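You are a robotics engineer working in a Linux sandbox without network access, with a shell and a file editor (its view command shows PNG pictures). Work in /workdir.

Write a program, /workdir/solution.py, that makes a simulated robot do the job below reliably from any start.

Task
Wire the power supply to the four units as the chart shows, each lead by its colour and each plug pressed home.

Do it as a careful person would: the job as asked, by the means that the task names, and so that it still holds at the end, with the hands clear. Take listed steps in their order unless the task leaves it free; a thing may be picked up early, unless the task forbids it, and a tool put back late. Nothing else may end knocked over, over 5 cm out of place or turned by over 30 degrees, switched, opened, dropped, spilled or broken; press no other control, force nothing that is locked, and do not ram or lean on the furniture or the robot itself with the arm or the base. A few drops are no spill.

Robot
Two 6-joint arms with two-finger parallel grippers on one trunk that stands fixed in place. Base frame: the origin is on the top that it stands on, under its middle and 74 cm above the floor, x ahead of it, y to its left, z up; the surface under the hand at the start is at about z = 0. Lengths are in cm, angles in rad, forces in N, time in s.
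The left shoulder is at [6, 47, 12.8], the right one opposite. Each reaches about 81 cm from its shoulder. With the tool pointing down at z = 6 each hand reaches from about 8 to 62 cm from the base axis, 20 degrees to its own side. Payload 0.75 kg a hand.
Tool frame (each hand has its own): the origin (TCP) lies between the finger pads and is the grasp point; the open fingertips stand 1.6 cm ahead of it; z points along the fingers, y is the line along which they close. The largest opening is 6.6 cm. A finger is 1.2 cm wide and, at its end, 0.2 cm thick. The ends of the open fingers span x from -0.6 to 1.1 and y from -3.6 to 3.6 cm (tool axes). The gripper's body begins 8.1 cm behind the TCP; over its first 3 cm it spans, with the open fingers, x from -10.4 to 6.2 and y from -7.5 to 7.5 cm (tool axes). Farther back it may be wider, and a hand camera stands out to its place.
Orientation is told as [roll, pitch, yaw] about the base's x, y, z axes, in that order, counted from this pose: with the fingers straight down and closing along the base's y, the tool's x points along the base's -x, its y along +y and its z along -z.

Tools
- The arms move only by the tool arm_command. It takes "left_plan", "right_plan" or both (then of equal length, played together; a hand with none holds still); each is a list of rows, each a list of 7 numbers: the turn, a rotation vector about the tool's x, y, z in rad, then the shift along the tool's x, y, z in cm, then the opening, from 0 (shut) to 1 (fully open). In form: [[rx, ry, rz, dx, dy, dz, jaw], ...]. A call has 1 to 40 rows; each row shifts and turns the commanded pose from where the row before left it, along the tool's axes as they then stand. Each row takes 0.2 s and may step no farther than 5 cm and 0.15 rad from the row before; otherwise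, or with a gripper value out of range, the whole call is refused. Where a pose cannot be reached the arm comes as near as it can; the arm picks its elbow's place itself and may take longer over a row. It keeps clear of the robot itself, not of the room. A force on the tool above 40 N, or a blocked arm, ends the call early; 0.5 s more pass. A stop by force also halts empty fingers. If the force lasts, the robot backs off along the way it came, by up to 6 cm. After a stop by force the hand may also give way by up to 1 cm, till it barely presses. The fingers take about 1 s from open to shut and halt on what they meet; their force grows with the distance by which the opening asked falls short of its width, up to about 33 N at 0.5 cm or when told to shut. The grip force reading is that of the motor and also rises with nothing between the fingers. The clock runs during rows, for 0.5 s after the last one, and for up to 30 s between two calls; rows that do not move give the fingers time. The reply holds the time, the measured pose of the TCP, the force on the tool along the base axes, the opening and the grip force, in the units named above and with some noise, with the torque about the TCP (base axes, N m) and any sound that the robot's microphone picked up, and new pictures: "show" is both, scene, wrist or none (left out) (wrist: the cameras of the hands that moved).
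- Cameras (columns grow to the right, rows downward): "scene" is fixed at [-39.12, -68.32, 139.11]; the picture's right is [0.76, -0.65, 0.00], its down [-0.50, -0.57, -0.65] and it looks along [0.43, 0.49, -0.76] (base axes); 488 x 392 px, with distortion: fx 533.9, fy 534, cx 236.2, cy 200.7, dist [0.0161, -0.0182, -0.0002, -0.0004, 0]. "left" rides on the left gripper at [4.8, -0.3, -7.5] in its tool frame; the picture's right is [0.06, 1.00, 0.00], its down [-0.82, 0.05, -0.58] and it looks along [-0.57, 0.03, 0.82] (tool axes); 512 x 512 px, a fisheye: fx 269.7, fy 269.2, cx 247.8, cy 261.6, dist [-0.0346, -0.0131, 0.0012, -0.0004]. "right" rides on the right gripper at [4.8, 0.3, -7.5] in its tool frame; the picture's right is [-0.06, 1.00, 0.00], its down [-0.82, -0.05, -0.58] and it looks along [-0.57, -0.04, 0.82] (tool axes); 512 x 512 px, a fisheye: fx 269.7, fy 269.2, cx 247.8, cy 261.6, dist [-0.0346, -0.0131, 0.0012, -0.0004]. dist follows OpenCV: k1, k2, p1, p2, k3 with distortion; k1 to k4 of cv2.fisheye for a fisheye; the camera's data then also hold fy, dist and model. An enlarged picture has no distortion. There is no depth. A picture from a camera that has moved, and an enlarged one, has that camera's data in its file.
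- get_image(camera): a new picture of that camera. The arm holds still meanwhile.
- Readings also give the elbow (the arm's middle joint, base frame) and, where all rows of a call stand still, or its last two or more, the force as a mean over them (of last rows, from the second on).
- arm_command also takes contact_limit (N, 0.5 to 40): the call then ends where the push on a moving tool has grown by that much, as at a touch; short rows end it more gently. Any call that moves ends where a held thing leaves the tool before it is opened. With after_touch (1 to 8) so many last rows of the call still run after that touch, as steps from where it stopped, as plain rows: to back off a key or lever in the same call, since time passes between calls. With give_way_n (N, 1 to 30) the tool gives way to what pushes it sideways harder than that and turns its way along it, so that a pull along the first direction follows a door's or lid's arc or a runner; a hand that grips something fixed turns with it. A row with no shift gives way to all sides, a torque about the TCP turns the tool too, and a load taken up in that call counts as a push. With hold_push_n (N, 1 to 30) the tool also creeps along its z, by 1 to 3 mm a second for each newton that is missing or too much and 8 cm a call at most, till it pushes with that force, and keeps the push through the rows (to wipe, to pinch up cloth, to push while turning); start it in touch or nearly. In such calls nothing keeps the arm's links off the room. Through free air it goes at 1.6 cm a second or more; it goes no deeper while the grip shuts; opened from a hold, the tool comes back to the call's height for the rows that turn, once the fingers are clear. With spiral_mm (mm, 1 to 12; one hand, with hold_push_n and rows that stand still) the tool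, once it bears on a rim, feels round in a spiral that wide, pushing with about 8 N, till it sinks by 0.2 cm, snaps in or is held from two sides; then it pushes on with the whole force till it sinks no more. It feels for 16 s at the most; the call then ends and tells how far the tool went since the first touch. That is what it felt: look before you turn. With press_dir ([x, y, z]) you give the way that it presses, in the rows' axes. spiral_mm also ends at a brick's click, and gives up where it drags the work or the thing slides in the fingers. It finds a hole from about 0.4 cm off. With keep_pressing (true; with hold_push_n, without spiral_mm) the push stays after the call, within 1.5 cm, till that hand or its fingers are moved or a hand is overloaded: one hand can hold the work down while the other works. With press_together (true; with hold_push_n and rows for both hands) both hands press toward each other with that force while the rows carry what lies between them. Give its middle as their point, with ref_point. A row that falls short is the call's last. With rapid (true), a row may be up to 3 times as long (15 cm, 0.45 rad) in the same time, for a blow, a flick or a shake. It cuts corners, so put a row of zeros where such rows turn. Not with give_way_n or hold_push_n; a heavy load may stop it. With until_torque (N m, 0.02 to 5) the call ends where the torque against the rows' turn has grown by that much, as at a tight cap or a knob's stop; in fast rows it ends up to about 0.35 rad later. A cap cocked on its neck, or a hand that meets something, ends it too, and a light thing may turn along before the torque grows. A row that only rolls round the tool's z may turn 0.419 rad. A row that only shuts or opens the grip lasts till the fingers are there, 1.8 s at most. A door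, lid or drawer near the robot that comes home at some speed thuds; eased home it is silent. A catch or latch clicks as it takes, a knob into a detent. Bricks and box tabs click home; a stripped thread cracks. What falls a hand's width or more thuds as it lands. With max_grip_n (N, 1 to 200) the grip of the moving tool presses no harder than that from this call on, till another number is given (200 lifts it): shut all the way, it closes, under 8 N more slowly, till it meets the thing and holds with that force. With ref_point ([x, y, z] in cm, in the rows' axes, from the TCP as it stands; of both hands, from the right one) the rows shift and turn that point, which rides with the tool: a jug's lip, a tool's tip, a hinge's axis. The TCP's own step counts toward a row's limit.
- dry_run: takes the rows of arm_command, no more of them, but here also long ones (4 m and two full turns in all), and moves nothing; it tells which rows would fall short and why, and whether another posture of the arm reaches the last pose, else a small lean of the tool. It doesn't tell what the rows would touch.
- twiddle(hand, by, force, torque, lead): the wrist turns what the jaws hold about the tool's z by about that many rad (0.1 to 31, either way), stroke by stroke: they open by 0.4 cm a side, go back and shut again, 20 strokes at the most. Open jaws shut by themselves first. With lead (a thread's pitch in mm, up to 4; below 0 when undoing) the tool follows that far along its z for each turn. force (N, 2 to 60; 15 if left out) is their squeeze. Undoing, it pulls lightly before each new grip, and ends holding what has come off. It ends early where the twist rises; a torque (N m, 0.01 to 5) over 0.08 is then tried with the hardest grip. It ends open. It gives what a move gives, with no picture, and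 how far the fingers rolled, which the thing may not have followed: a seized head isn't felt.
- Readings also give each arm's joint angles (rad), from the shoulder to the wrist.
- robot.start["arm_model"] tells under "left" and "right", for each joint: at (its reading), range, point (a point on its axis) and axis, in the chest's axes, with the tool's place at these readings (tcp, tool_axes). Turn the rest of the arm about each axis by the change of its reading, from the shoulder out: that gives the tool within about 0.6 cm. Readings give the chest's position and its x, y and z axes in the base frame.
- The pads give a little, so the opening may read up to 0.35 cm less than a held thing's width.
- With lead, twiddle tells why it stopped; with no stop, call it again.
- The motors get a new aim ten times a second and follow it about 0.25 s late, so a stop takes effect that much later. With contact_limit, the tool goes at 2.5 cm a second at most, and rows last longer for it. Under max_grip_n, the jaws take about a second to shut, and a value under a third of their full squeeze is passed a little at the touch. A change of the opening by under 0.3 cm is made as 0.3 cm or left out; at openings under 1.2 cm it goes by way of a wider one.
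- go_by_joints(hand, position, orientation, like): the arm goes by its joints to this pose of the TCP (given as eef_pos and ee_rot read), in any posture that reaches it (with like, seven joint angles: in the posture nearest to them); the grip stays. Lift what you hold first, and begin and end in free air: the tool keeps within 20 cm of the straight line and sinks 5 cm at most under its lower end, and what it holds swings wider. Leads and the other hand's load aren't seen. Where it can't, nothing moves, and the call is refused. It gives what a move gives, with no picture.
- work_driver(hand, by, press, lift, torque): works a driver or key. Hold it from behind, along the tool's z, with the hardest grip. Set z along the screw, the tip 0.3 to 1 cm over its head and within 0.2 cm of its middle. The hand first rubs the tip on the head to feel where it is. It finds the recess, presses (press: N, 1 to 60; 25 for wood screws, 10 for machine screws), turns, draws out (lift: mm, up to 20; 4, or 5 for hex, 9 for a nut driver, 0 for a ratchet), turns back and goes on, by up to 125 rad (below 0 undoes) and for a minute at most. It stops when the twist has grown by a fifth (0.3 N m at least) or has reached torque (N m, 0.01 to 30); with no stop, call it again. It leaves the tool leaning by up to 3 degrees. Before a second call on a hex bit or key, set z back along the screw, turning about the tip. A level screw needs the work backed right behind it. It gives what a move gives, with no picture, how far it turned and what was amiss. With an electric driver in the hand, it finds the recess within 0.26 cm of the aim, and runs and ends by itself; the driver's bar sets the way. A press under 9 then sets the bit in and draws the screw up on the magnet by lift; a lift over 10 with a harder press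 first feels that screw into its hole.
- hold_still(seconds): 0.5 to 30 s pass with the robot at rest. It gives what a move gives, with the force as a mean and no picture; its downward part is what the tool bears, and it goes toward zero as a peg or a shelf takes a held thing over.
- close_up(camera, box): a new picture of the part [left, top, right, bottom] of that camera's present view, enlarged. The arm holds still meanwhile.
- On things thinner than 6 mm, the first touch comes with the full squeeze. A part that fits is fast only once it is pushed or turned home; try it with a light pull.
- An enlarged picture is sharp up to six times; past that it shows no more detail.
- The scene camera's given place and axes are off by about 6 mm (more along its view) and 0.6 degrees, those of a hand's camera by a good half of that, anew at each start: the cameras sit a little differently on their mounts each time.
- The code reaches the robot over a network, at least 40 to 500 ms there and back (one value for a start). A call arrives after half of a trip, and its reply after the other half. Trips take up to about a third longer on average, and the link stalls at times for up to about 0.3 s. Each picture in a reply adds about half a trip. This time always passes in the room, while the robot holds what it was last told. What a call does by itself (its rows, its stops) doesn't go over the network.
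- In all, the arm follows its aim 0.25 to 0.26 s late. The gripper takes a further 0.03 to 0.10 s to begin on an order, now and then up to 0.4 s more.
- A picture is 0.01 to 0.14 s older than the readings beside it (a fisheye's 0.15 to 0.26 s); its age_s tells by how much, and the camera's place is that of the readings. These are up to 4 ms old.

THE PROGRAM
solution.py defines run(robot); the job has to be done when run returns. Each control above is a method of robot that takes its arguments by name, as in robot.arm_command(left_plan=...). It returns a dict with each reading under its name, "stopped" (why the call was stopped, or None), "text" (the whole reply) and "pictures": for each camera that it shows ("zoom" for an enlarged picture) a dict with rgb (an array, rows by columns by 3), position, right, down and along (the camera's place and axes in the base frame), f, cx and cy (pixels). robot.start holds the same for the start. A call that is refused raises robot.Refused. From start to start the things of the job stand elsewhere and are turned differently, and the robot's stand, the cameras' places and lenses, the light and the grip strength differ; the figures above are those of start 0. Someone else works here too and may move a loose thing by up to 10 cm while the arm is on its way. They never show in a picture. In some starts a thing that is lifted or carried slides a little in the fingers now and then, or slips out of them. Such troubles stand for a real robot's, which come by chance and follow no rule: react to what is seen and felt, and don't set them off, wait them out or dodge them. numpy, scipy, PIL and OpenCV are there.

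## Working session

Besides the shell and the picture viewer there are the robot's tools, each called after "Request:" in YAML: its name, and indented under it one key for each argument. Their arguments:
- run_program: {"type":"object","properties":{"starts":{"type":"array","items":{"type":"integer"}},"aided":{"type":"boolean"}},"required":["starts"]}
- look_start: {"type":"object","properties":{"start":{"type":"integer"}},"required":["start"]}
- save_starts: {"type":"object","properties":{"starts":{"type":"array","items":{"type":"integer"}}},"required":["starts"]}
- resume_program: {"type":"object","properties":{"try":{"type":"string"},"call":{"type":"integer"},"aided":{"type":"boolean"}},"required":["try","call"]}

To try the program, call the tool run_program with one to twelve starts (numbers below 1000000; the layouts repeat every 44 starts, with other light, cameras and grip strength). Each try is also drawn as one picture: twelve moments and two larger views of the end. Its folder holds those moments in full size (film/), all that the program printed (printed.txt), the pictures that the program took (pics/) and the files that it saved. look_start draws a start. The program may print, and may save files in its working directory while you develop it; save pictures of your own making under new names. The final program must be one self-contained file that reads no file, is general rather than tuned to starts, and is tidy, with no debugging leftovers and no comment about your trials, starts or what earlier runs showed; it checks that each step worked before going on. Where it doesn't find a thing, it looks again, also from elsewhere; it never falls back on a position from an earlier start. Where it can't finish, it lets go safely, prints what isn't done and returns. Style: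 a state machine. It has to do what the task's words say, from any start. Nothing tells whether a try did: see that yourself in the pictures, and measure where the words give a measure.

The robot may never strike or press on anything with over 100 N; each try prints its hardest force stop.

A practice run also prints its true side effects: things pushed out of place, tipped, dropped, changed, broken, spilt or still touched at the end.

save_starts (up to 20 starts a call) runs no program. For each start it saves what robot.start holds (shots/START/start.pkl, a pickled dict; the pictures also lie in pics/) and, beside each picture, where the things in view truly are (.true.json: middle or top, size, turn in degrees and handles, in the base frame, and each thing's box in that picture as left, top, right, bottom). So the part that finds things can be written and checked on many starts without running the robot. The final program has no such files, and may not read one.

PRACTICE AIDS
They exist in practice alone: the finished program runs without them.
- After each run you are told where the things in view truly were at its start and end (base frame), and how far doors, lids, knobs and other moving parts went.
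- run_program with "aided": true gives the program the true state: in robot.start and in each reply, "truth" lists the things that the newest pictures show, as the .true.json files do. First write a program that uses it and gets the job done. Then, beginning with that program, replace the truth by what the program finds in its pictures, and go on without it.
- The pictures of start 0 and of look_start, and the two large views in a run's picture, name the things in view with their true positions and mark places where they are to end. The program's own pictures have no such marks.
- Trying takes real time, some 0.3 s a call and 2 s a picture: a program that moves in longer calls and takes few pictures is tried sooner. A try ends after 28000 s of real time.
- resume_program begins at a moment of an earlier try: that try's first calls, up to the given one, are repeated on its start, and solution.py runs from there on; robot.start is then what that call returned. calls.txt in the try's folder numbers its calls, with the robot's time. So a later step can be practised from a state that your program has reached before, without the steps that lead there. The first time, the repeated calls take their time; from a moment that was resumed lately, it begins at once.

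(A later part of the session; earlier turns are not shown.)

View /workdir/tmp/m.png

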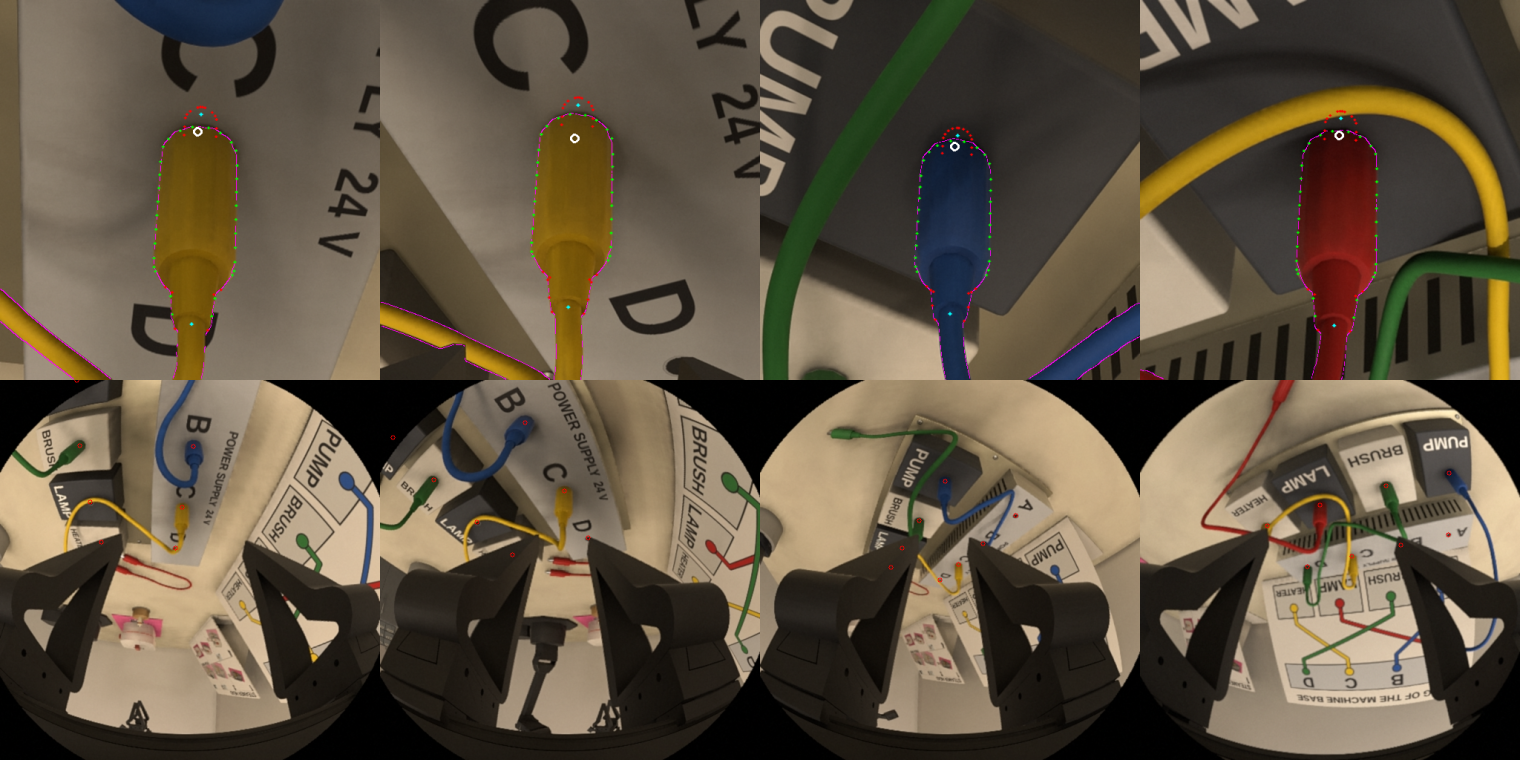

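```bash
cd /workdir && ls && wc -l src/*.py && cat build.sh && cat src/70_arm.py src/75_cell.py
```

```text
build.sh
dev
mont.py
pics
runs
shots
solution.py
src
start0
tmp
truth.py
   101 src/10_geometry.py
   128 src/20_view.py
   181 src/30_base.py
    58 src/35_chart.py
   283 src/40_plug.py
    76 src/45_cord.py
    68 src/50_kinematics.py
    71 src/55_calibration.py
   146 src/60_room.py
   325 src/65_planner.py
   255 src/67_tactics.py
   243 src/70_arm.py
   115 src/75_cell.py
   828 src/80_job.py
  2878 total
#!/bin/bash
# build.sh [python lines]  -> traced dev build;  build.sh final -> clean build
cd /workdir
if [ "$1" = final ]; then cat src/*.py > solution.py; else cat src/*.py dev/hook.py dev/trace.py > solution.py; for l in "$@"; do echo "$l" >> solution.py; done; fi
python -m pyflakes solution.py 2>/dev/null | head; python -c "import ast;ast.parse(open('solution.py').read())"


# ---------------------------------------------------------------- moving an arm

SNAG_FORCE, HEAVIEST = 7.0, 37.0


class Setback(Exception):
    """A step did not come off as planned."""


class Snag(Setback):
    """Something has held the hand back on its way."""


def reading_of(reply, side):
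    R = Rotation.from_euler("xyz", reply[side + "_ee_rot"]).as_matrix() @ FINGERS_DOWN
    return Pose(R, reply[side + "_eef_pos"])


def row_between(start, end, jaw):
    step = start.inverse() @ end
    return [float(value) for value in (*rotvec_of(step.R), *step.p, jaw)]


class Arm:
    """Moves one arm to true poses. aim is the commanded pose, which the soft joints trail."""

    def __init__(self, cell, side):
        self.cell, self.side = cell, side
        self.kinematics = cell.calibration.kinematics[side]
        self.aim, self.aim_is_sure = self.reading(), True
        self.jaw = min(1.0, self.opening() / FULL_OPENING)
        self.held, self.sinking = None, False

    @property
    def other(self):
        return self.cell.arms[SIDES[1 - SIDES.index(self.side)]]

    @property
    def planner(self):
        return Planner(self.cell.room.beside(self.other.kinematics, self.other.tool()), self.kinematics)

    def reading(self):
        return reading_of(self.cell.reply, self.side)

    def joints(self):
        return np.array(self.cell.reply[self.side + "_joint angles"])[JOINTS]

    def opening(self):
        return self.cell.reply[self.side + "_opening"]

    def force(self):
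        """The force on the tool, friction included."""
        return np.array(self.cell.reply[self.side + "_contact_force"])

    def push(self):
        return self.force()[2]

    def has_bumped(self):
        """Whether the force on the tool is more than the joints' friction accounts for."""
        return self.push() > 16.0 or norm(self.force()) > 25.0

    def tool(self):
        return self.cell.calibration.tool(self.side, self.reading(), self.joints())

    def plug(self):
        return self.held.moved(self.tool())

    def _aim_for(self, pose):
        q = self.kinematics.solve(pose.R, pose.p)[0] - self.cell.calibration.offsets(self.side)
        return self.kinematics.forward(q)[0]

    def _command(self, rows, **options):
        """Plays the rows. A stop takes the commanded poses of both arms back to where the tools are."""
        reply = self.cell.reply = self.cell.call("arm_command", **{self.side + "_plan": rows}, **options)
        self.jaw = rows[-1][6]
        if reply["stopped"] or "out of reach" in reply["text"]:
            for arm in self.cell.arms.values():
                arm.aim, arm.aim_is_sure = arm.reading(), False
            raise (Snag if reply["stopped"] else Setback)(f"the {self.side} arm was stopped")

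    def _follow(self, aims, opening=None, stride=4.0, rest=0, **options):
        """Commands the aims in turn, in rows of at most stride that ease in and out."""
        jaw = self.jaw if opening is None else opening / FULL_OPENING
        aims = [self.aim] + aims
        offsets = np.array([a.offset_to(b) for a, b in zip(aims, aims[1:])])
        lengths = np.maximum(norm(offsets[:, :3], axis=1) / stride, norm(offsets[:, 3:], axis=1) / 0.14) + 1e-6
        marks = np.r_[0, np.cumsum(lengths)]
        pace = np.ones(int(marks[-1]) + 1) if marks[-1] < 2 else np.r_[0.5, np.ones(int(marks[-1])), 0.5]
        steps = [self.aim]
        for mark in np.cumsum(pace) / pace.sum() * marks[-1]:
            k = min(np.searchsorted(marks, mark) - 1, len(lengths) - 1)
            steps.append(aims[k].nudged(offsets[k] * (mark - marks[k]) / lengths[k]))
        steps += [steps[-1]] * rest
        for first in range(0, len(steps) - 1, 40):
            part = steps[first:first + 41]
            self.aim = part[-1]
            self._command([row_between(a, b, jaw) for a, b in zip(part, part[1:])], **options)

    def nudge(self, shift, spin=(0, 0, 0), stride=1.0, **options):
        """Shifts and turns the commanded pose (base axes)."""
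        self._follow([self.aim.nudged(np.r_[shift, spin])], stride=stride, **options)

    def feel(self, shift):
        """Shifts slowly, stopping where something holds the hand back; returns whether it got through."""
        friction_to_come = self.kinematics.drag(self.joints(), unit(shift)) + self.force() @ unit(shift)
        try:
            self.nudge(shift, stride=2.0, contact_limit=SNAG_FORCE + float(np.clip(friction_to_come, 0, 28)))
        except Setback:
            return False
        return True

    def comes_free(self):
        """Lifts the held plug a little; returns whether a light pull straight up did it."""
        self.relax()
        return self.feel(self.kinematics.give(self.joints(), 25.0 * UP)[:3]) and self.feel(2.0 * UP)

    def slip_out(self, caught=False):
        """Lifts the empty hand out from among the cords; where it catches in one, it moves aside first."""
        blocked = []
        for attempt in range(caught, 8):
            if attempt:
                self.cell.strained = True
                moment = np.array(self.cell.reply[self.side + "_moment"])
                for step in self.planner.sidesteps(self.tool(), self.opening(), moment, blocked)[:1]:
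                    blocked += [] if self.feel(step) else [step]
            rise = self.planner.way_up(self.tool(), self.opening(), 6.0 if attempt else 0.0)
            if norm(rise) < 1 or self.feel(rise):
                return

    def swing(self, spin, point):
        """Turns the hand about that point (tool frame)."""
        hinge, turns = self.aim(point), [turn(share * spin) for share in (0.25, 0.5, 0.75, 1.0)]
        self._follow([Pose(R, hinge - R @ hinge) @ self.aim for R in turns], stride=0.5)

    def steer(self, pose, gain=1.0, stride=1.5):
        """Moves the commanded pose by what the tool still lacks of pose."""
        offset = gain * self.tool().offset_to(pose)
        self.nudge(offset[:3], offset[3:], stride=stride)

    def glide(self, poses, opening=None, stride=3.0, rest=0):
        """Goes straight from pose to pose, without regard to the room."""
        self._follow([self._aim_for(pose) for pose in poses], opening, stride, rest)

    def way_to(self, pose, opening=0.0, **limits):
        return self.planner.route(self.tool(), pose, max(opening, self.opening()), self.held, **limits)

    def travel(self, pose, opening=None, stride=4.0, rest=0, way=None, **limits):
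        """Goes to pose by a free way. If the held plug's cord catches, the hand goes back the way it came."""
        way = way or self.way_to(pose, opening or 0.0, **limits)
        if way is None:
            raise Setback(f"the {self.side} arm has no free way")
        self._regain_aim()
        try:
            self.glide(way, opening, stride, rest)
            if norm((self.tool().p - pose.p) * [1, 1, 0.4]) > 1.8:
                raise Snag(f"the {self.side} arm is held back")
        except Snag:
            if self.held is None:
                self.slip_out(caught=True)
            else:
                got_to = np.argmin([norm(self.tool().offset_to(step) * [1, 1, 1, 15, 15, 15]) for step in way])
                self.glide(way[got_to::-1], stride=2.5)
            raise

    def grip(self, opening):
        self._command([[0.0] * 6 + [opening / FULL_OPENING]])

    def let_go(self):
        self.held = None
        with suppress(Setback):
            self.relax()
        self.grip(PINCH_OPENING)
        try:
            self.nudge(self.planner.retreat(self.tool()), stride=2.0)
        except Setback:
            self.relax()
        self.slip_out()

    def holds(self, thinnest=0.1, thickest=FULL_OPENING):
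        return self.jaw == 0 and thinnest < self.opening() < thickest

    def holds_plug(self):
        return self.holds(0.95, 1.35)

    def reckoning(self, view):
        """Takes places as the view shows them to where the arm's own readings put them."""
        return self.tool() @ self.cell.calibration.mount(self.side) @ view.pose.inverse()

    def relax(self):
        """Takes the commanded pose back to where the tool is, so that it no longer presses."""
        if not self.aim_is_sure:
            try:
                self._command([[0.0] * 3 + (-0.15 * UP @ self.tool().R).tolist() + [self.jaw]] * 4, contact_limit=0.5)
            except Setback:
                return
        self._follow([self.reading()], stride=0.5)

    def lean(self, more, offset):
        """Presses down by so many newtons more while the commanded pose also moves by offset."""
        step, height = offset + self.kinematics.give(self.joints(), -more * UP), self.tool().p[2]
        self.nudge(step[:3], step[3:], stride=0.5)
        self.sinking = self.tool().p[2] < height - 0.05

    def bear_down(self, over, force, lowest):
        """Presses down with that force, kept plumb over that pose, unless the tool sinks to the height lowest."""
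        for _ in range(5):
            lacking = force - self.push()
            if self.tool().p[2] < lowest or lacking < 2.0:
                return
            self.lean(min(lacking, 6.5), 0.8 * self.tool().offset_to(over) * [1, 1, 0, 1, 1, 1])

    def heave(self, goal):
        """Pulls up ever harder till the load follows, and then on to the height of goal; returns whether it got there.

        The load can pivot between the pads; the wrist follows the rest of its turn."""
        start, more, rise = self.tool(), 20.0, 0.0
        shift, spin = np.split(start.offset_to(goal), 2)
        spin -= (spin @ start.R[:, 1]) * start.R[:, 1]
        way = np.r_[shift + np.cross(spin, self.kinematics.hand * start.R[:, 2]), spin] / shift[2]
        for _ in range(20):
            before, aside = self.tool().p[2], self.force() * [1, 1, 0]
            self.lean(-more, rise * way + self.kinematics.give(self.joints(), 0.3 * aside * (norm(aside) > 8)))
            if self.tool().p[2] > goal.p[2] - 0.15 or self.push() < -HEAVIEST:
                break
            rise = np.clip(self.tool().p[2] - before, 0, min(0.3, goal.p[2] - self.tool().p[2]))
            more = 6.0 if self.tool().p[2] < start.p[2] + 0.15 else 4.0 - 10 * rise
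        return self.tool().p[2] > goal.p[2] - 0.3

    def _regain_aim(self):
        """Names the commanded pose outright where a stop has reset it or the wrist has flipped over."""
        read = self.reading()
        q = self.kinematics.solve(read.R, read.p)[0]
        if self.aim_is_sure and np.abs(q - self.joints()).max() < 0.5:
            return
        try:
            self.cell.reply = self.cell.call(
                "go_by_joints", hand=self.side, position=read.p.tolist(), like=np.insert(q, 2, 0.0).tolist(),
                orientation=Rotation.from_matrix(read.R @ FINGERS_DOWN).as_euler("xyz").tolist())
            self.aim, self.aim_is_sure = read, True
        except self.cell.robot.Refused:
            pass


# ---------------------------------------------------------------- the robot and what it sees

class Cell:
    """The two arms, their cameras, the running calibration and the room."""

    def __init__(self, robot):
        self.robot, self.reply = robot, robot.start
        start = robot.start
        chest = Pose(Rotation.from_matrix(np.array(start["chest axes"]).T).as_matrix(), start["chest position"])
        kinematics = {side: Kinematics(start["arm_model"][side], chest) for side in SIDES}
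        mounts = {side: reading_of(start, side).inverse() @ View(start["pictures"][side]).pose for side in SIDES}
        self.calibration = Calibration(kinematics, mounts)
        self.room = Room(self.calibration)
        self.arms = {side: Arm(self, side) for side in SIDES}
        self.finder = BaseFinder()
        self.heard, self.strained = Counter(), False

    def call(self, control, **arguments):
        """Uses one of the robot's controls, counting the sounds of plugs that snap home or pop out."""
        reply = getattr(self.robot, control)(**arguments)
        self.heard.update(sound for sound in ("snap", "pop") if sound in str(reply.get("heard")))
        return reply

    def _hand_view(self, arm, picture, light=None):
        mount = self.calibration.mount(arm.side)
        view = View(picture, mount, arm.opening(), light)
        view.pose = arm.tool() @ mount
        return view

    def first_picture(self, arm):
        return self._hand_view(arm, self.robot.start["pictures"][arm.side])

    def picture(self, arm):
        return self._hand_view(arm, self.call("get_image", camera=arm.side)["pictures"][arm.side])

    def look(self, arm):
        """A new picture from the arm's camera, placed by the base where that shows in it."""
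        view = self.picture(arm)
        view.marks = self._sight_base(arm, view)
        if not view.marks and self._marks_due(view) >= 12 and self._seek_base(view, 13.0, 30):
            view.marks = self._sight_base(arm, view)
        return view

    def _marks_due(self, view):
        marks = self.calibration.base()(np.c_[self.finder.marks[:, :2], np.full(len(self.finder.marks), TOP)])
        distance = norm(marks - view.pose.p, axis=1)
        return np.sum(view.shows(marks) & (distance < 36) & (view.pose.p[2] - TOP > 0.3 * distance))

    def _sight_base(self, arm, view):
        """Corrects the calibration and the view's pose by the base's print; returns how many marks agree."""
        calibration, read, q = self.calibration, arm.reading(), arm.joints()
        expected, _, cov = calibration.expect(arm.side, read, q)
        spread = 2 * np.sqrt(np.diag(cov)) + np.r_[[0.2] * 3, rad([0.5] * 3)]
        unsure = spread[3:].max() > rad(2.5)
        camera, marks, cov = self.finder.locate(view, expected, spread, reach=4.0 if unsure else 1.5,
                                                yaws=rad([-6, -3, 0, 3, 6] if unsure else [0]),
                                                tilts=rad([-3, 0, 3] if unsure else [0]))
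        if len(marks) < (7 if unsure else 4):
            return 0
        if not calibration.observe(arm.side, read, q, camera, cov):
            if len(marks) < 8:
                return 0
            calibration.place_base(calibration.base(), 1.5)
            if not calibration.observe(arm.side, read, q, camera, cov):
                return 0
        view.pose = calibration.base() @ camera
        return len(marks)

    def find_base(self, arm, view):
        """Searches the whole bench ahead of the robot for the base, whose units face the robot."""
        self.calibration.place_base(Pose(turn(UP * rad(-90)), [32.0, 5.0, 0.0]), 25.0)
        return self._seek_base(view, 25.0, 24) and self._sight_base(arm, view) > 0

    def _seek_base(self, view, reach, swing):
        """Searches the view for the base within reach and swing (degrees) of where it was thought to be."""
        prior = self.calibration.base().inverse() @ view.pose
        camera, marks, _ = self.finder.locate(view, prior, np.r_[[2.0] * 3, rad([4] * 3)], reach, enough=12,
                                              yaws=rad(np.arange(-swing, swing + 1, 3)), tilts=rad([-3, 0, 3]))
        if len(marks) < 10:
            return False
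        base = view.pose @ camera.inverse()
        self.calibration.place_base(Pose(base.R, base(UP * TOP)), 3.0)
        return True

    def close_up(self, arm, view, point, radius):
        """An enlarged picture of what lies within radius of point; the arm has not moved since view."""
        half = np.clip(view.focal[0] * radius / norm(point - view.pose.p), 42, 110)
        middle = np.clip(view.pixels(point), half, view.size - 1 - half)
        box = [int(value) for value in (*(middle - half), *(middle + half))]
        zoom = self._hand_view(arm, self.call("close_up", camera=arm.side, box=box)["pictures"]["zoom"], view.light)
        zoom.pose, zoom.marks = view.pose, view.marks
        return zoom

    def viewpoints(self, arm, target, distance, **options):
        return arm.planner.viewpoints(arm.tool(), target, distance, self.calibration.mount(arm.side), **options)

    def visit(self, arm, viewpoints):
        """Looks from the cheapest of the viewpoints that the arm has a free way to; None if there is none."""
        for _, pose in sorted(viewpoints, key=by_cost)[:4]:
            way = arm.way_to(pose, FULL_OPENING)
            if way is not None:
                arm.travel(pose, FULL_OPENING, way=way)
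                return self.look(arm)
        return None

    def look_round(self, arm, target, distance, count=2):
        """Views of target along different lines of sight."""
        views = []
        for _ in range(count):
            view = self.visit(arm, self.viewpoints(arm, target, distance, taken=[target - v.pose.p for v in views]))
            if view is not None:
                views.append(view)
        return views
```

```bash
cd /workdir && sed -n 1,420p src/80_job.py
```

```text
# ---------------------------------------------------------------- the job

class State(Enum):
    FIND_BASE = auto()
    CALIBRATE = auto()
    READ_CHART = auto()
    SURVEY = auto()
    CHOOSE_LEAD = auto()
    FIND_PLUGS = auto()
    CHECK_CORD = auto()
    MAKE_PLAN = auto()
    PLAN_TUG = auto()
    PICK = auto()
    PINCH_CORD = auto()
    RAISE_BASE = auto()
    RELAY = auto()
    LOWER_BASE = auto()
    PIVOT = auto()
    CARRY = auto()
    INSERT = auto()
    PRESS = auto()
    RELEASE = auto()
    INSPECT = auto()
    FREE_CORD = auto()
    REGRIP = auto()
    VERIFY = auto()
    RECOVER = auto()
    FINISH = auto()


NEAR_SIGHT, LOW_HOVER, ENTRY_DEPTH, HOME_GAP = 10.0, 1.5, 0.22, 0.14
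TOUCH_FORCE, ENTRY_FORCE, PRESS_FORCE, RAKE_FORCE, MOST_FORCE = 10.0, 13.0, 23.0, 27.0, 32.0
ROUNDS_PER_LEAD, ROUNDS_PER_SOCKET, MOST_SETBACKS = 24, 4, 50

# Where the pin feels for the hole: along the fingers and across them, from the place aimed at.
PECKS = ((0, 0), (0.28, 0), (-0.28, 0), (0, 0.22), (0, -0.22), (0.55, 0), (-0.55, 0))
# A plug that leans jams, so one that sticks is rocked by these steps along the fingers under a growing push.
ROCKING = (0.0, 0.4, -0.8, 1.1, -1.4, 0.7)
# A plug's height is best judged from near and low down. The ways of looking: distance, the hand's pitches, and cost.
INSPECTIONS = ((18.5, (-38, -25), 0.0), (24.0, (-25, 64), 3.0))


def backed(pose, distance):
    return pose.shifted(-distance * pose.R[:, 2])


def middle_of(plugs):
    return np.mean([plug.centre for plug in plugs], axis=0)


def outward(side):
    return np.array([1.0, 1.0 if side == "left" else -1.0, 1.0])


class Job:
    """The state machine. Each state's method checks its own work and returns the next state."""

    def __init__(self, robot):
        self.cell = Cell(robot)
        self.room, self.calibration = self.cell.room, self.cell.calibration
        self.arm = self.wiring = self.colour = self.tactics = self.plan = None
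        self.number = self.seat = self.mouth = self.hold_on_base = None
        self.unhooked, self.failed_grasps, self.cord_in_way = set(), [], False
        self.unchecked, self.snapped, self.confirmed, self.verified = [], set(), set(), False
        self.base_found, self.calibrated, self.surveyed = False, set(), False
        self.hints = {colour: [] for colour in HUES}
        self.rounds = Counter()

    def run(self):
        state = State.FIND_BASE
        while state is not None:
            try:
                state = getattr(self, state.name.lower())()
            except (Setback, self.cell.robot.Refused) as setback:
                print(f"{state.name}: {setback}")
                if isinstance(setback, Snag) and self.arm is not None and self.arm.held is not None:
                    self._doubt_twin()
                self.rounds["setbacks"] += 3 if isinstance(setback, Snag) else 1
                fallback = State.RECOVER if self.rounds["setbacks"] < MOST_SETBACKS else State.FINISH
                state = None if state is State.FINISH else fallback

    # ------------------------------------------------------------ helpers

    def _park(self, arm):
        pose = Pose(tool_axes(0.0), outward(arm.side) * [30.0, 44.0, 30.0])
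        if norm(arm.tool().p - pose.p) > 3:
            arm.travel(pose, FULL_OPENING)

    def _use(self, side):
        """Hands the work to that arm, with the other one out of its way."""
        if self.arm is not self.cell.arms[side]:
            self._park(self.cell.arms[side].other)
            self.arm = self.cell.arms[side]
        return self.arm

    def _nearest_arm(self, point):
        def distance(arm):
            return norm((point - arm.kinematics.shoulder)[:2]) - (10 if arm is self.arm else 0)

        return self._use(min(self.cell.arms.values(), key=distance).side)

    def _finder(self, views, colour=None):
        return PlugFinder(views, colour or self.colour, self.calibration.base())

    def _open_sockets(self, colour):
        return [number for number in self.wiring[colour] if number not in self.room.seated]

    def _plausible(self, plug):
        """Rules out what floats in the air, unless it is very plain to see."""
        resting = plug.centre[2] < 3.2 or plug.score > 0.8 and self.room.to_base(plug.centre) < 2.5
        return plug.score > 0.7 and (resting or plug.score > 0.88 and self.room.to_base(plug.centre) < 10)

    def _stands_in(self, plug, number):
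        """What is found near a seated plug is that plug itself, unless it is plainly seen to lie on its side."""
        apart = number not in self.room.seated or abs(plug.axis[2]) < 0.5 and plug.score > 0.85
        return norm(plug.centre - self.room.home(number).at(-0.3)) < (1.2 if apart else 3.5)

    def _doubt(self, number):
        self.confirmed.discard(number)
        self.unchecked += [] if number in self.unchecked else [number]

    def _doubt_twin(self):
        """A pull on the cord may have drawn the lead's seated plug out a little, so that one is pressed again."""
        for number in set(self.wiring[self.colour]) & set(self.room.seated):
            self.snapped.discard(number)
            self.rounds[number] = 0
            self._doubt(number)

    def _note_plugs(self, views):
        """Brings the room's plugs up to date with the views; returns the loose ones that they show, by colour."""
        room, shown = self.room, {}

        def off_the_chart(point):
            return room.to_chart(np.linspace([view.pose.p for view in views], point, 30)).min() > 0.4

        for colour, sockets in self.wiring.items():
            finder = self._finder(views, colour)
            found = list(filter(self._plausible, finder.search(off_the_chart))) if self._open_sockets(colour) else []
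            for number in sockets:
                standing = [plug for plug in found if self._stands_in(plug, number)]
                found = [plug for plug in found if plug not in standing]
                if standing and number not in room.seated:
                    room.seated[number] = colour
                    self._doubt(number)
            wanted = len(self._open_sockets(colour))
            shown[colour] = found[:wanted]
            kept = [plug for plug in room.loose[colour] if not finder.would_show(plug)]
            if colour != self.colour:
                found = [plug for plug in found if all(norm(plug.centre - old.centre) > 2.5 for old in kept)]
            kept = [plug for plug in kept if all(norm(plug.centre - new.centre) > 2.5 for new in found)]
            known = found + kept if colour == self.colour else sorted(found + kept, key=lambda plug: -plug.score)
            room.loose[colour] = known[:wanted]
        return shown

    # ------------------------------------------------------------ getting to know the place

    def find_base(self):
        arms = self.cell.arms.values()
        self.base_found = self.rounds["setbacks"] == 0 and any(
            self.cell.find_base(arm, self.cell.first_picture(arm)) for arm in arms)
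        for place, arm in itertools.product(([24.0, 24.0, 30.0], [32.0, 12.0, 28.0]), arms):
            if not self.base_found:
                start = arm.tool()
                arm.nudge(UP * max(0.0, place[2] - start.p[2]), stride=3.0)
                arm.glide([Pose(tool_axes(0.0), outward(arm.side) * place)], FULL_OPENING)
                self.base_found = self.cell.find_base(arm, self.cell.picture(arm))
        return State.CALIBRATE if self.base_found else State.FINISH

    def calibrate(self):
        """Sights the base from the most telling poses till each camera's place on its hand is known."""
        for side in ("right", "left"):
            arm, sightings = self._use(side), 0
            for _ in range(7):
                if side in self.calibrated:
                    break
                targets = self.calibration.base()([[x, 0.0, TOP] for x in (0.0, -7.0 * outward(side)[1])])
                viewpoints = [pair for target in targets
                              for pair in self.cell.viewpoints(arm, target, 21.0, pitches=(35, 0, -35))]
                view = self.cell.visit(arm, [(0.3 * cost + 3 * np.log(self.calibration.doubt(side, pose)), pose)
                                             for cost, pose in viewpoints])
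                sightings += view is not None and view.marks > 0
                if sightings >= 3 and self.calibration.doubt(side) < 0.13 or sightings >= 5:
                    self.calibrated.add(side)
            if sightings >= 3:
                self.calibrated.add(side)
            if side not in self.calibrated:
                raise Setback(f"the {side} camera does not make out the base")
        return State.READ_CHART

    def read_chart(self):
        arm, views = self._use("left"), []
        for x, distance in ((0, 34), (10, 30), (-10, 30), (18, 28), (-16, 28), (5, 40)):
            target = self.calibration.base()([x, 21.0, 11.0])
            facing = self.calibration.base().R[:, 1]
            viewpoints = self.cell.viewpoints(arm, target, distance, pitches=(-20, -35))
            view = self.cell.visit(arm, [(cost + 6 * angle_between(pose.R[:2, 2], facing[:2]), pose)
                                         for cost, pose in viewpoints])
            views += [] if view is None else [view]
            chart = find_chart(views)
            if chart is not None and wiring_of(chart[1]) is not None:
                self.room.chart, self.wiring = chart[0], wiring_of(chart[1])
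                return State.SURVEY
        raise Setback("the chart cannot be read")

    def _plugs_near(self, target):
        """The lead's loose plugs as a close look at target shows them."""
        return self._note_plugs(self.cell.look_round(self._nearest_arm(target), target, 22.0))[self.colour]

    def _may_be_hooked(self, plugs):
        """Whether the cord between the plugs could run round one of the base's feet, and would tear if pulled."""
        return len(plugs) < 2 or self.room.foot_within(cord_between(*plugs), 3.5) is not None

    def survey(self):
        """Looks over the bench on both sides of the base, then closely at each lead to see that it lies free."""
        for x in (24.0, -26.0):
            target = self.calibration.base()([x, -8.0, 0.0])
            self._note_plugs(self.cell.look_round(self._nearest_arm(target), target, 32.0))
        places = [(colour, middle_of(plugs)) for colour, plugs in self.room.loose.items() if plugs]
        for colour, place in sorted(places, key=lambda pair: -pair[1][1]):
            self.colour = colour
            shown = self._plugs_near(place)
            if not self._may_be_hooked(shown) and norm(middle_of(shown) - place) < NEAR_SIGHT:
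                self.unhooked.add(colour)
        self.surveyed = True
        return State.CHOOSE_LEAD

    # ------------------------------------------------------------ one plug after another

    def choose_lead(self):
        """Hooked leads are freed first. Then come those of the inner supply sockets, the hardest to get at later."""
        if self.cell.heard.pop("pop", 0) or self.cell.strained:
            self.cell.strained = False
            for number in self.room.seated:
                self._doubt(number)
        if self.unchecked:
            return State.INSPECT
        waiting = [colour for colour in HUES if self._open_sockets(colour) and self.rounds[colour] < ROUNDS_PER_LEAD]
        if not waiting:
            return State.VERIFY

        def rank(colour):
            x = SOCKETS[self.wiring[colour][0], 0]
            return self.rounds[colour] // 8, colour in self.unhooked, len(self._open_sockets(colour)), abs(x), -x

        self.colour = min(waiting, key=rank)
        self.rounds[self.colour] += 1
        self.verified = False
        return State.FIND_PLUGS

    def find_plugs(self):
        known = self.room.loose[self.colour]
        places = ([middle_of(known)] if known else []) + self.hints[self.colour]
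        sweep = self.calibration.base()([(x, y, 0.0) for x in (0, -20, 20, -36, 34) for y in (-14, 4)])
        for number in set(self.wiring[self.colour]) & set(self.room.seated):
            sweep = self.room.socket(number) * [1, 1, 0] + np.vstack([TOP * UP, 15 * level(np.arange(6) * np.pi / 3)])
        if places:
            sweep = sweep[np.argsort(norm(sweep - places[0], axis=1))]
        for target in places + list(sweep):
            for _ in range(2):
                shown = self._plugs_near(target)
                if self.unchecked:
                    return State.INSPECT
                if not shown:
                    break
                if norm(middle_of(shown) - target) > NEAR_SIGHT:
                    target = middle_of(shown)
                elif self.colour in self.unhooked or len(self._open_sockets(self.colour)) < 2:
                    return State.MAKE_PLAN
                elif self._may_be_hooked(shown):
                    return State.CHECK_CORD
                else:
                    self.unhooked.add(self.colour)
                    just_freed = self.plan is not None and self.plan.lift is not None
                    return State.MAKE_PLAN if just_freed else State.CHOOSE_LEAD
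        raise Setback(f"no loose {self.colour} plug is to be seen")

    def _trace_cord(self):
        """For each loose plug of the lead, the cord's run from it, which points are seen twice and which lie apart."""
        room, colour, known = self.room, self.colour, self.room.loose[self.colour]
        target = np.mean([plug.at(RELIEF_END - 4) for plug in known], axis=0)
        views = self.cell.look_round(self._nearest_arm(target), target, 24.0, count=3)
        if not views:
            raise Setback(f"the {colour} cord is out of the cameras' sight")
        self._note_plugs(views)
        room.loose[colour] = room.loose[colour] or known
        tracer = CordTracer(views, colour, self.calibration.base())
        for plug in room.loose[colour]:
            run, sightings = tracer.trace(plug, room.twin(colour, plug))
            yield plug, run, sightings > 1, tracer.solitary(run)

    def _misses_near(self, plan, within_turn):
        offsets = [plan.grasp.pose.offset_to(pose) for pose in self.failed_grasps]
        return sum(norm(offset[:3]) < 2.0 and norm(offset[3:]) < within_turn for offset in offsets)

    def _adopt(self, plans):
        """Takes the cheapest plan, shunning grasps that have failed; returns whether there is one."""
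        plans = [plan for plan in plans if self._misses_near(plan, np.pi) < 3]
        self.plan = min(plans, key=lambda plan: plan.cost + 4 * self._misses_near(plan, 0.4), default=None)
        return self.plan is not None

    def check_cord(self):
        """Follows the cord and, if it runs round a foot under the base's plate, plans how to free it."""
        room, colour = self.room, self.colour
        _, run, sure, _ = next(self._trace_cord())
        if sure.mean() < 0.35 and len(room.loose[colour]) == 2:
            run = cord_between(*room.loose[colour])
        foot = room.foot_within(run, 1.6)
        if foot is None or room.under_plate(run).sum() < 4:
            self.unhooked.add(colour)
            return State.CHOOSE_LEAD
        self.tactics = Tactics(room, colour, self.wiring[colour], foot)
        if not self._adopt(self.tactics.freeing_plans()):
            raise Setback(f"the {colour} cord is caught behind a foot of the base")
        return State.PICK

    def make_plan(self):
        """A plug that is awkward to seat as it lies is first taken to a better spot."""
        self.tactics = Tactics(self.room, self.colour, self.wiring[self.colour])
        plans = self.tactics.direct_plans()
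        if not self._adopt(plans) or self.plan.cost > 3 * RELAY_COST:
            plans += self.tactics.pivoting_plans() + self.tactics.relay_plans()
        return State.PICK if self._adopt(plans) else State.PLAN_TUG

    def plan_tug(self):
        """A plug that the fingers cannot get round is to be moved by its cord."""
        if not self._adopt([plan for plug, run, sure, apart in self._trace_cord()
                            for plan in self.tactics.tugging_plans(plug, run, sure & apart)]):
            self.failed_grasps.clear()
            raise Setback(f"the {self.colour} lead is out of the hands' reach")
        return State.PINCH_CORD

    def _sight_loose(self, plug, enlarged):
        """The plug as the hand's camera now shows it; it may have moved, as the hand pushes its cord."""
        view, twin = self.cell.picture(self.arm), self.room.twin(self.colour, self.plan.plug)
        finder = self._finder([view]).without(twin)
        seen = finder.fit(Guesses([plug], np.diag([1.0, 1.0, 0.25]), 0.3))
        if seen.score < 0.8:
            seen = max([seen] + finder.search(lambda point: norm(point - plug.centre) < 7),
                       key=lambda other: other.score - 0.06 * abs(other.centre[2] - plug.centre[2]))
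        if enlarged:
            finder = self._finder([self.cell.close_up(self.arm, view, seen.centre, 2.8)]).without(twin)
            seen = finder.sharpen(finder.fit(Guesses([seen], 0.6, 0.2)))
        if seen.score < 0.7 or angle_between(seen.axis, self.plan.plug.axis) > 0.7:
            raise Setback(f"the {self.colour} plug is not where it was")
        return seen.settled(view.pose.p)

    def _adapted(self, grasp, plug):
        """That grasp of the plug as it now lies, at another angle if need be."""
        for change in rad([0, 6, -6, 12, -12, 20, 30]) * np.sign(grasp.angle):
            pose = grasp_pose(plug, grasp.pose.R[:, 1], grasp.angle + change, grasp.opening)
            if self.arm.planner.allows(pose, grasp.opening, self.plan.plug.centre):
                return grasp._replace(pose=pose, angle=grasp.angle + change)
        raise Setback(f"the {self.colour} plug lies too close to something")

    def _is_round(self, plug, grasp, slack):
        """Whether the fingers stand round the plug as in that grasp, and deep enough, give or take the slack.

        A lead that has taken many rounds has to do with a shallower grasp."""
        tool, deepest = self.arm.tool(), min(bite(plug.moved(grasp.pose.inverse())), 0.65)
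        least = 0.0 if self.plan.socket is None else np.interp(self.rounds[self.colour], [4, 7], [0.34, 0.1])
        ahead, aside, _ = np.abs(grasp.pose.local(tool.p))
        return ahead < slack and aside < 0.2 + slack and norm(grasp.pose.offset_to(tool)[3:]) < 0.4 * slack \
            and bite(plug.moved(tool.inverse())) > max((2 - 4 * slack) * deepest, least)

    def _reach_round(self):
        """Steers the open fingers round the planned plug by sight, the more slowly if it moves; returns the plug."""
        arm, plug, grasp = self.arm, self.plan.plug, self.plan.grasp
        gap, strayed, bumps = APPROACH, False, 0
        for stage in range(9):
            before, plug = plug, self._sight_loose(plug, enlarged=gap <= 0)
            grasp = self._adapted(grasp, plug)
            off, pressing = grasp.pose.local(arm.tool().p), arm.has_bumped()
            strayed |= stage > 1 and norm((plug.centre - before.centre)[:2]) > 0.4
            if gap <= 0 and self._is_round(plug, grasp, 0.45 if stage > 4 or pressing or strayed else 0.3):
                return plug
            bumps += pressing
            if bumps > 1:
                raise Setback(f"the fingers meet something beside the {self.colour} plug")
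            if pressing:
                arm.relax()
            restless = norm(plug.centre - before.centre) > 0.6 or abs(off[1]) > grasp.opening / 2 - 0.7
            gaps = (3.0,) if stage == 0 else (1.5,) if pressing or restless and (stage < 4 or abs(off[1]) > 0.6) \
                else (1.2, 0.3, 0.0) if gap > 2 else (0.3, 0.0) if gap > 0 else (-0.1,)
            for gap in gaps:
                arm.steer(backed(grasp.pose, gap), 1.0 if gap > 1 else 0.8)
                if arm.has_bumped():
                    gap = 0.0
                    break
        raise Setback(f"the {self.colour} plug keeps moving away")

    def _take_up(self, held, height):
        """Notes that the planned grasp has come off, and lifts the plug."""
        self.failed_grasps.pop()
        self.arm.held, self.number = held, self.plan.socket
        self.rounds["aims"] = self.rounds["rescues"] = 0
        self.room.loose[self.colour].remove(self.plan.plug)
        self.hints[self.colour] = [self.plan.plug.centre]
        self.arm.nudge(height * UP, stride=2.0)
        if self.cell.heard["pop"]:
            raise Setback(f"another lead has come up with the {self.colour} one")

    def pick(self):
        self.failed_grasps.append(self.plan.grasp.pose)
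        arm = self._use(self.plan.side)
        arm.travel(backed(self.plan.grasp.pose, APPROACH), self.plan.grasp.opening)
        held = self._reach_round().moved(arm.tool().inverse())
        arm.grip(0.0)
        if not arm.holds_plug():
            raise Setback(f"the fingers did not close on the {self.colour} plug alone")
        self._take_up(Plug(held.centre * [1, 0, 1], held.axis * [1, 0, 1]), 4.0)
        self._check_hold()
        if self.plan.spot is None:
            return State.CARRY
        return State.RELAY if self.plan.lift is None else State.RAISE_BASE

    def _come_near(self, arm, pose, opening):
        """Steers the open fingers by sight to just short of pose; returns that pose by the arm's own reckoning."""
        arm.travel(backed(pose, APPROACH), opening)
```

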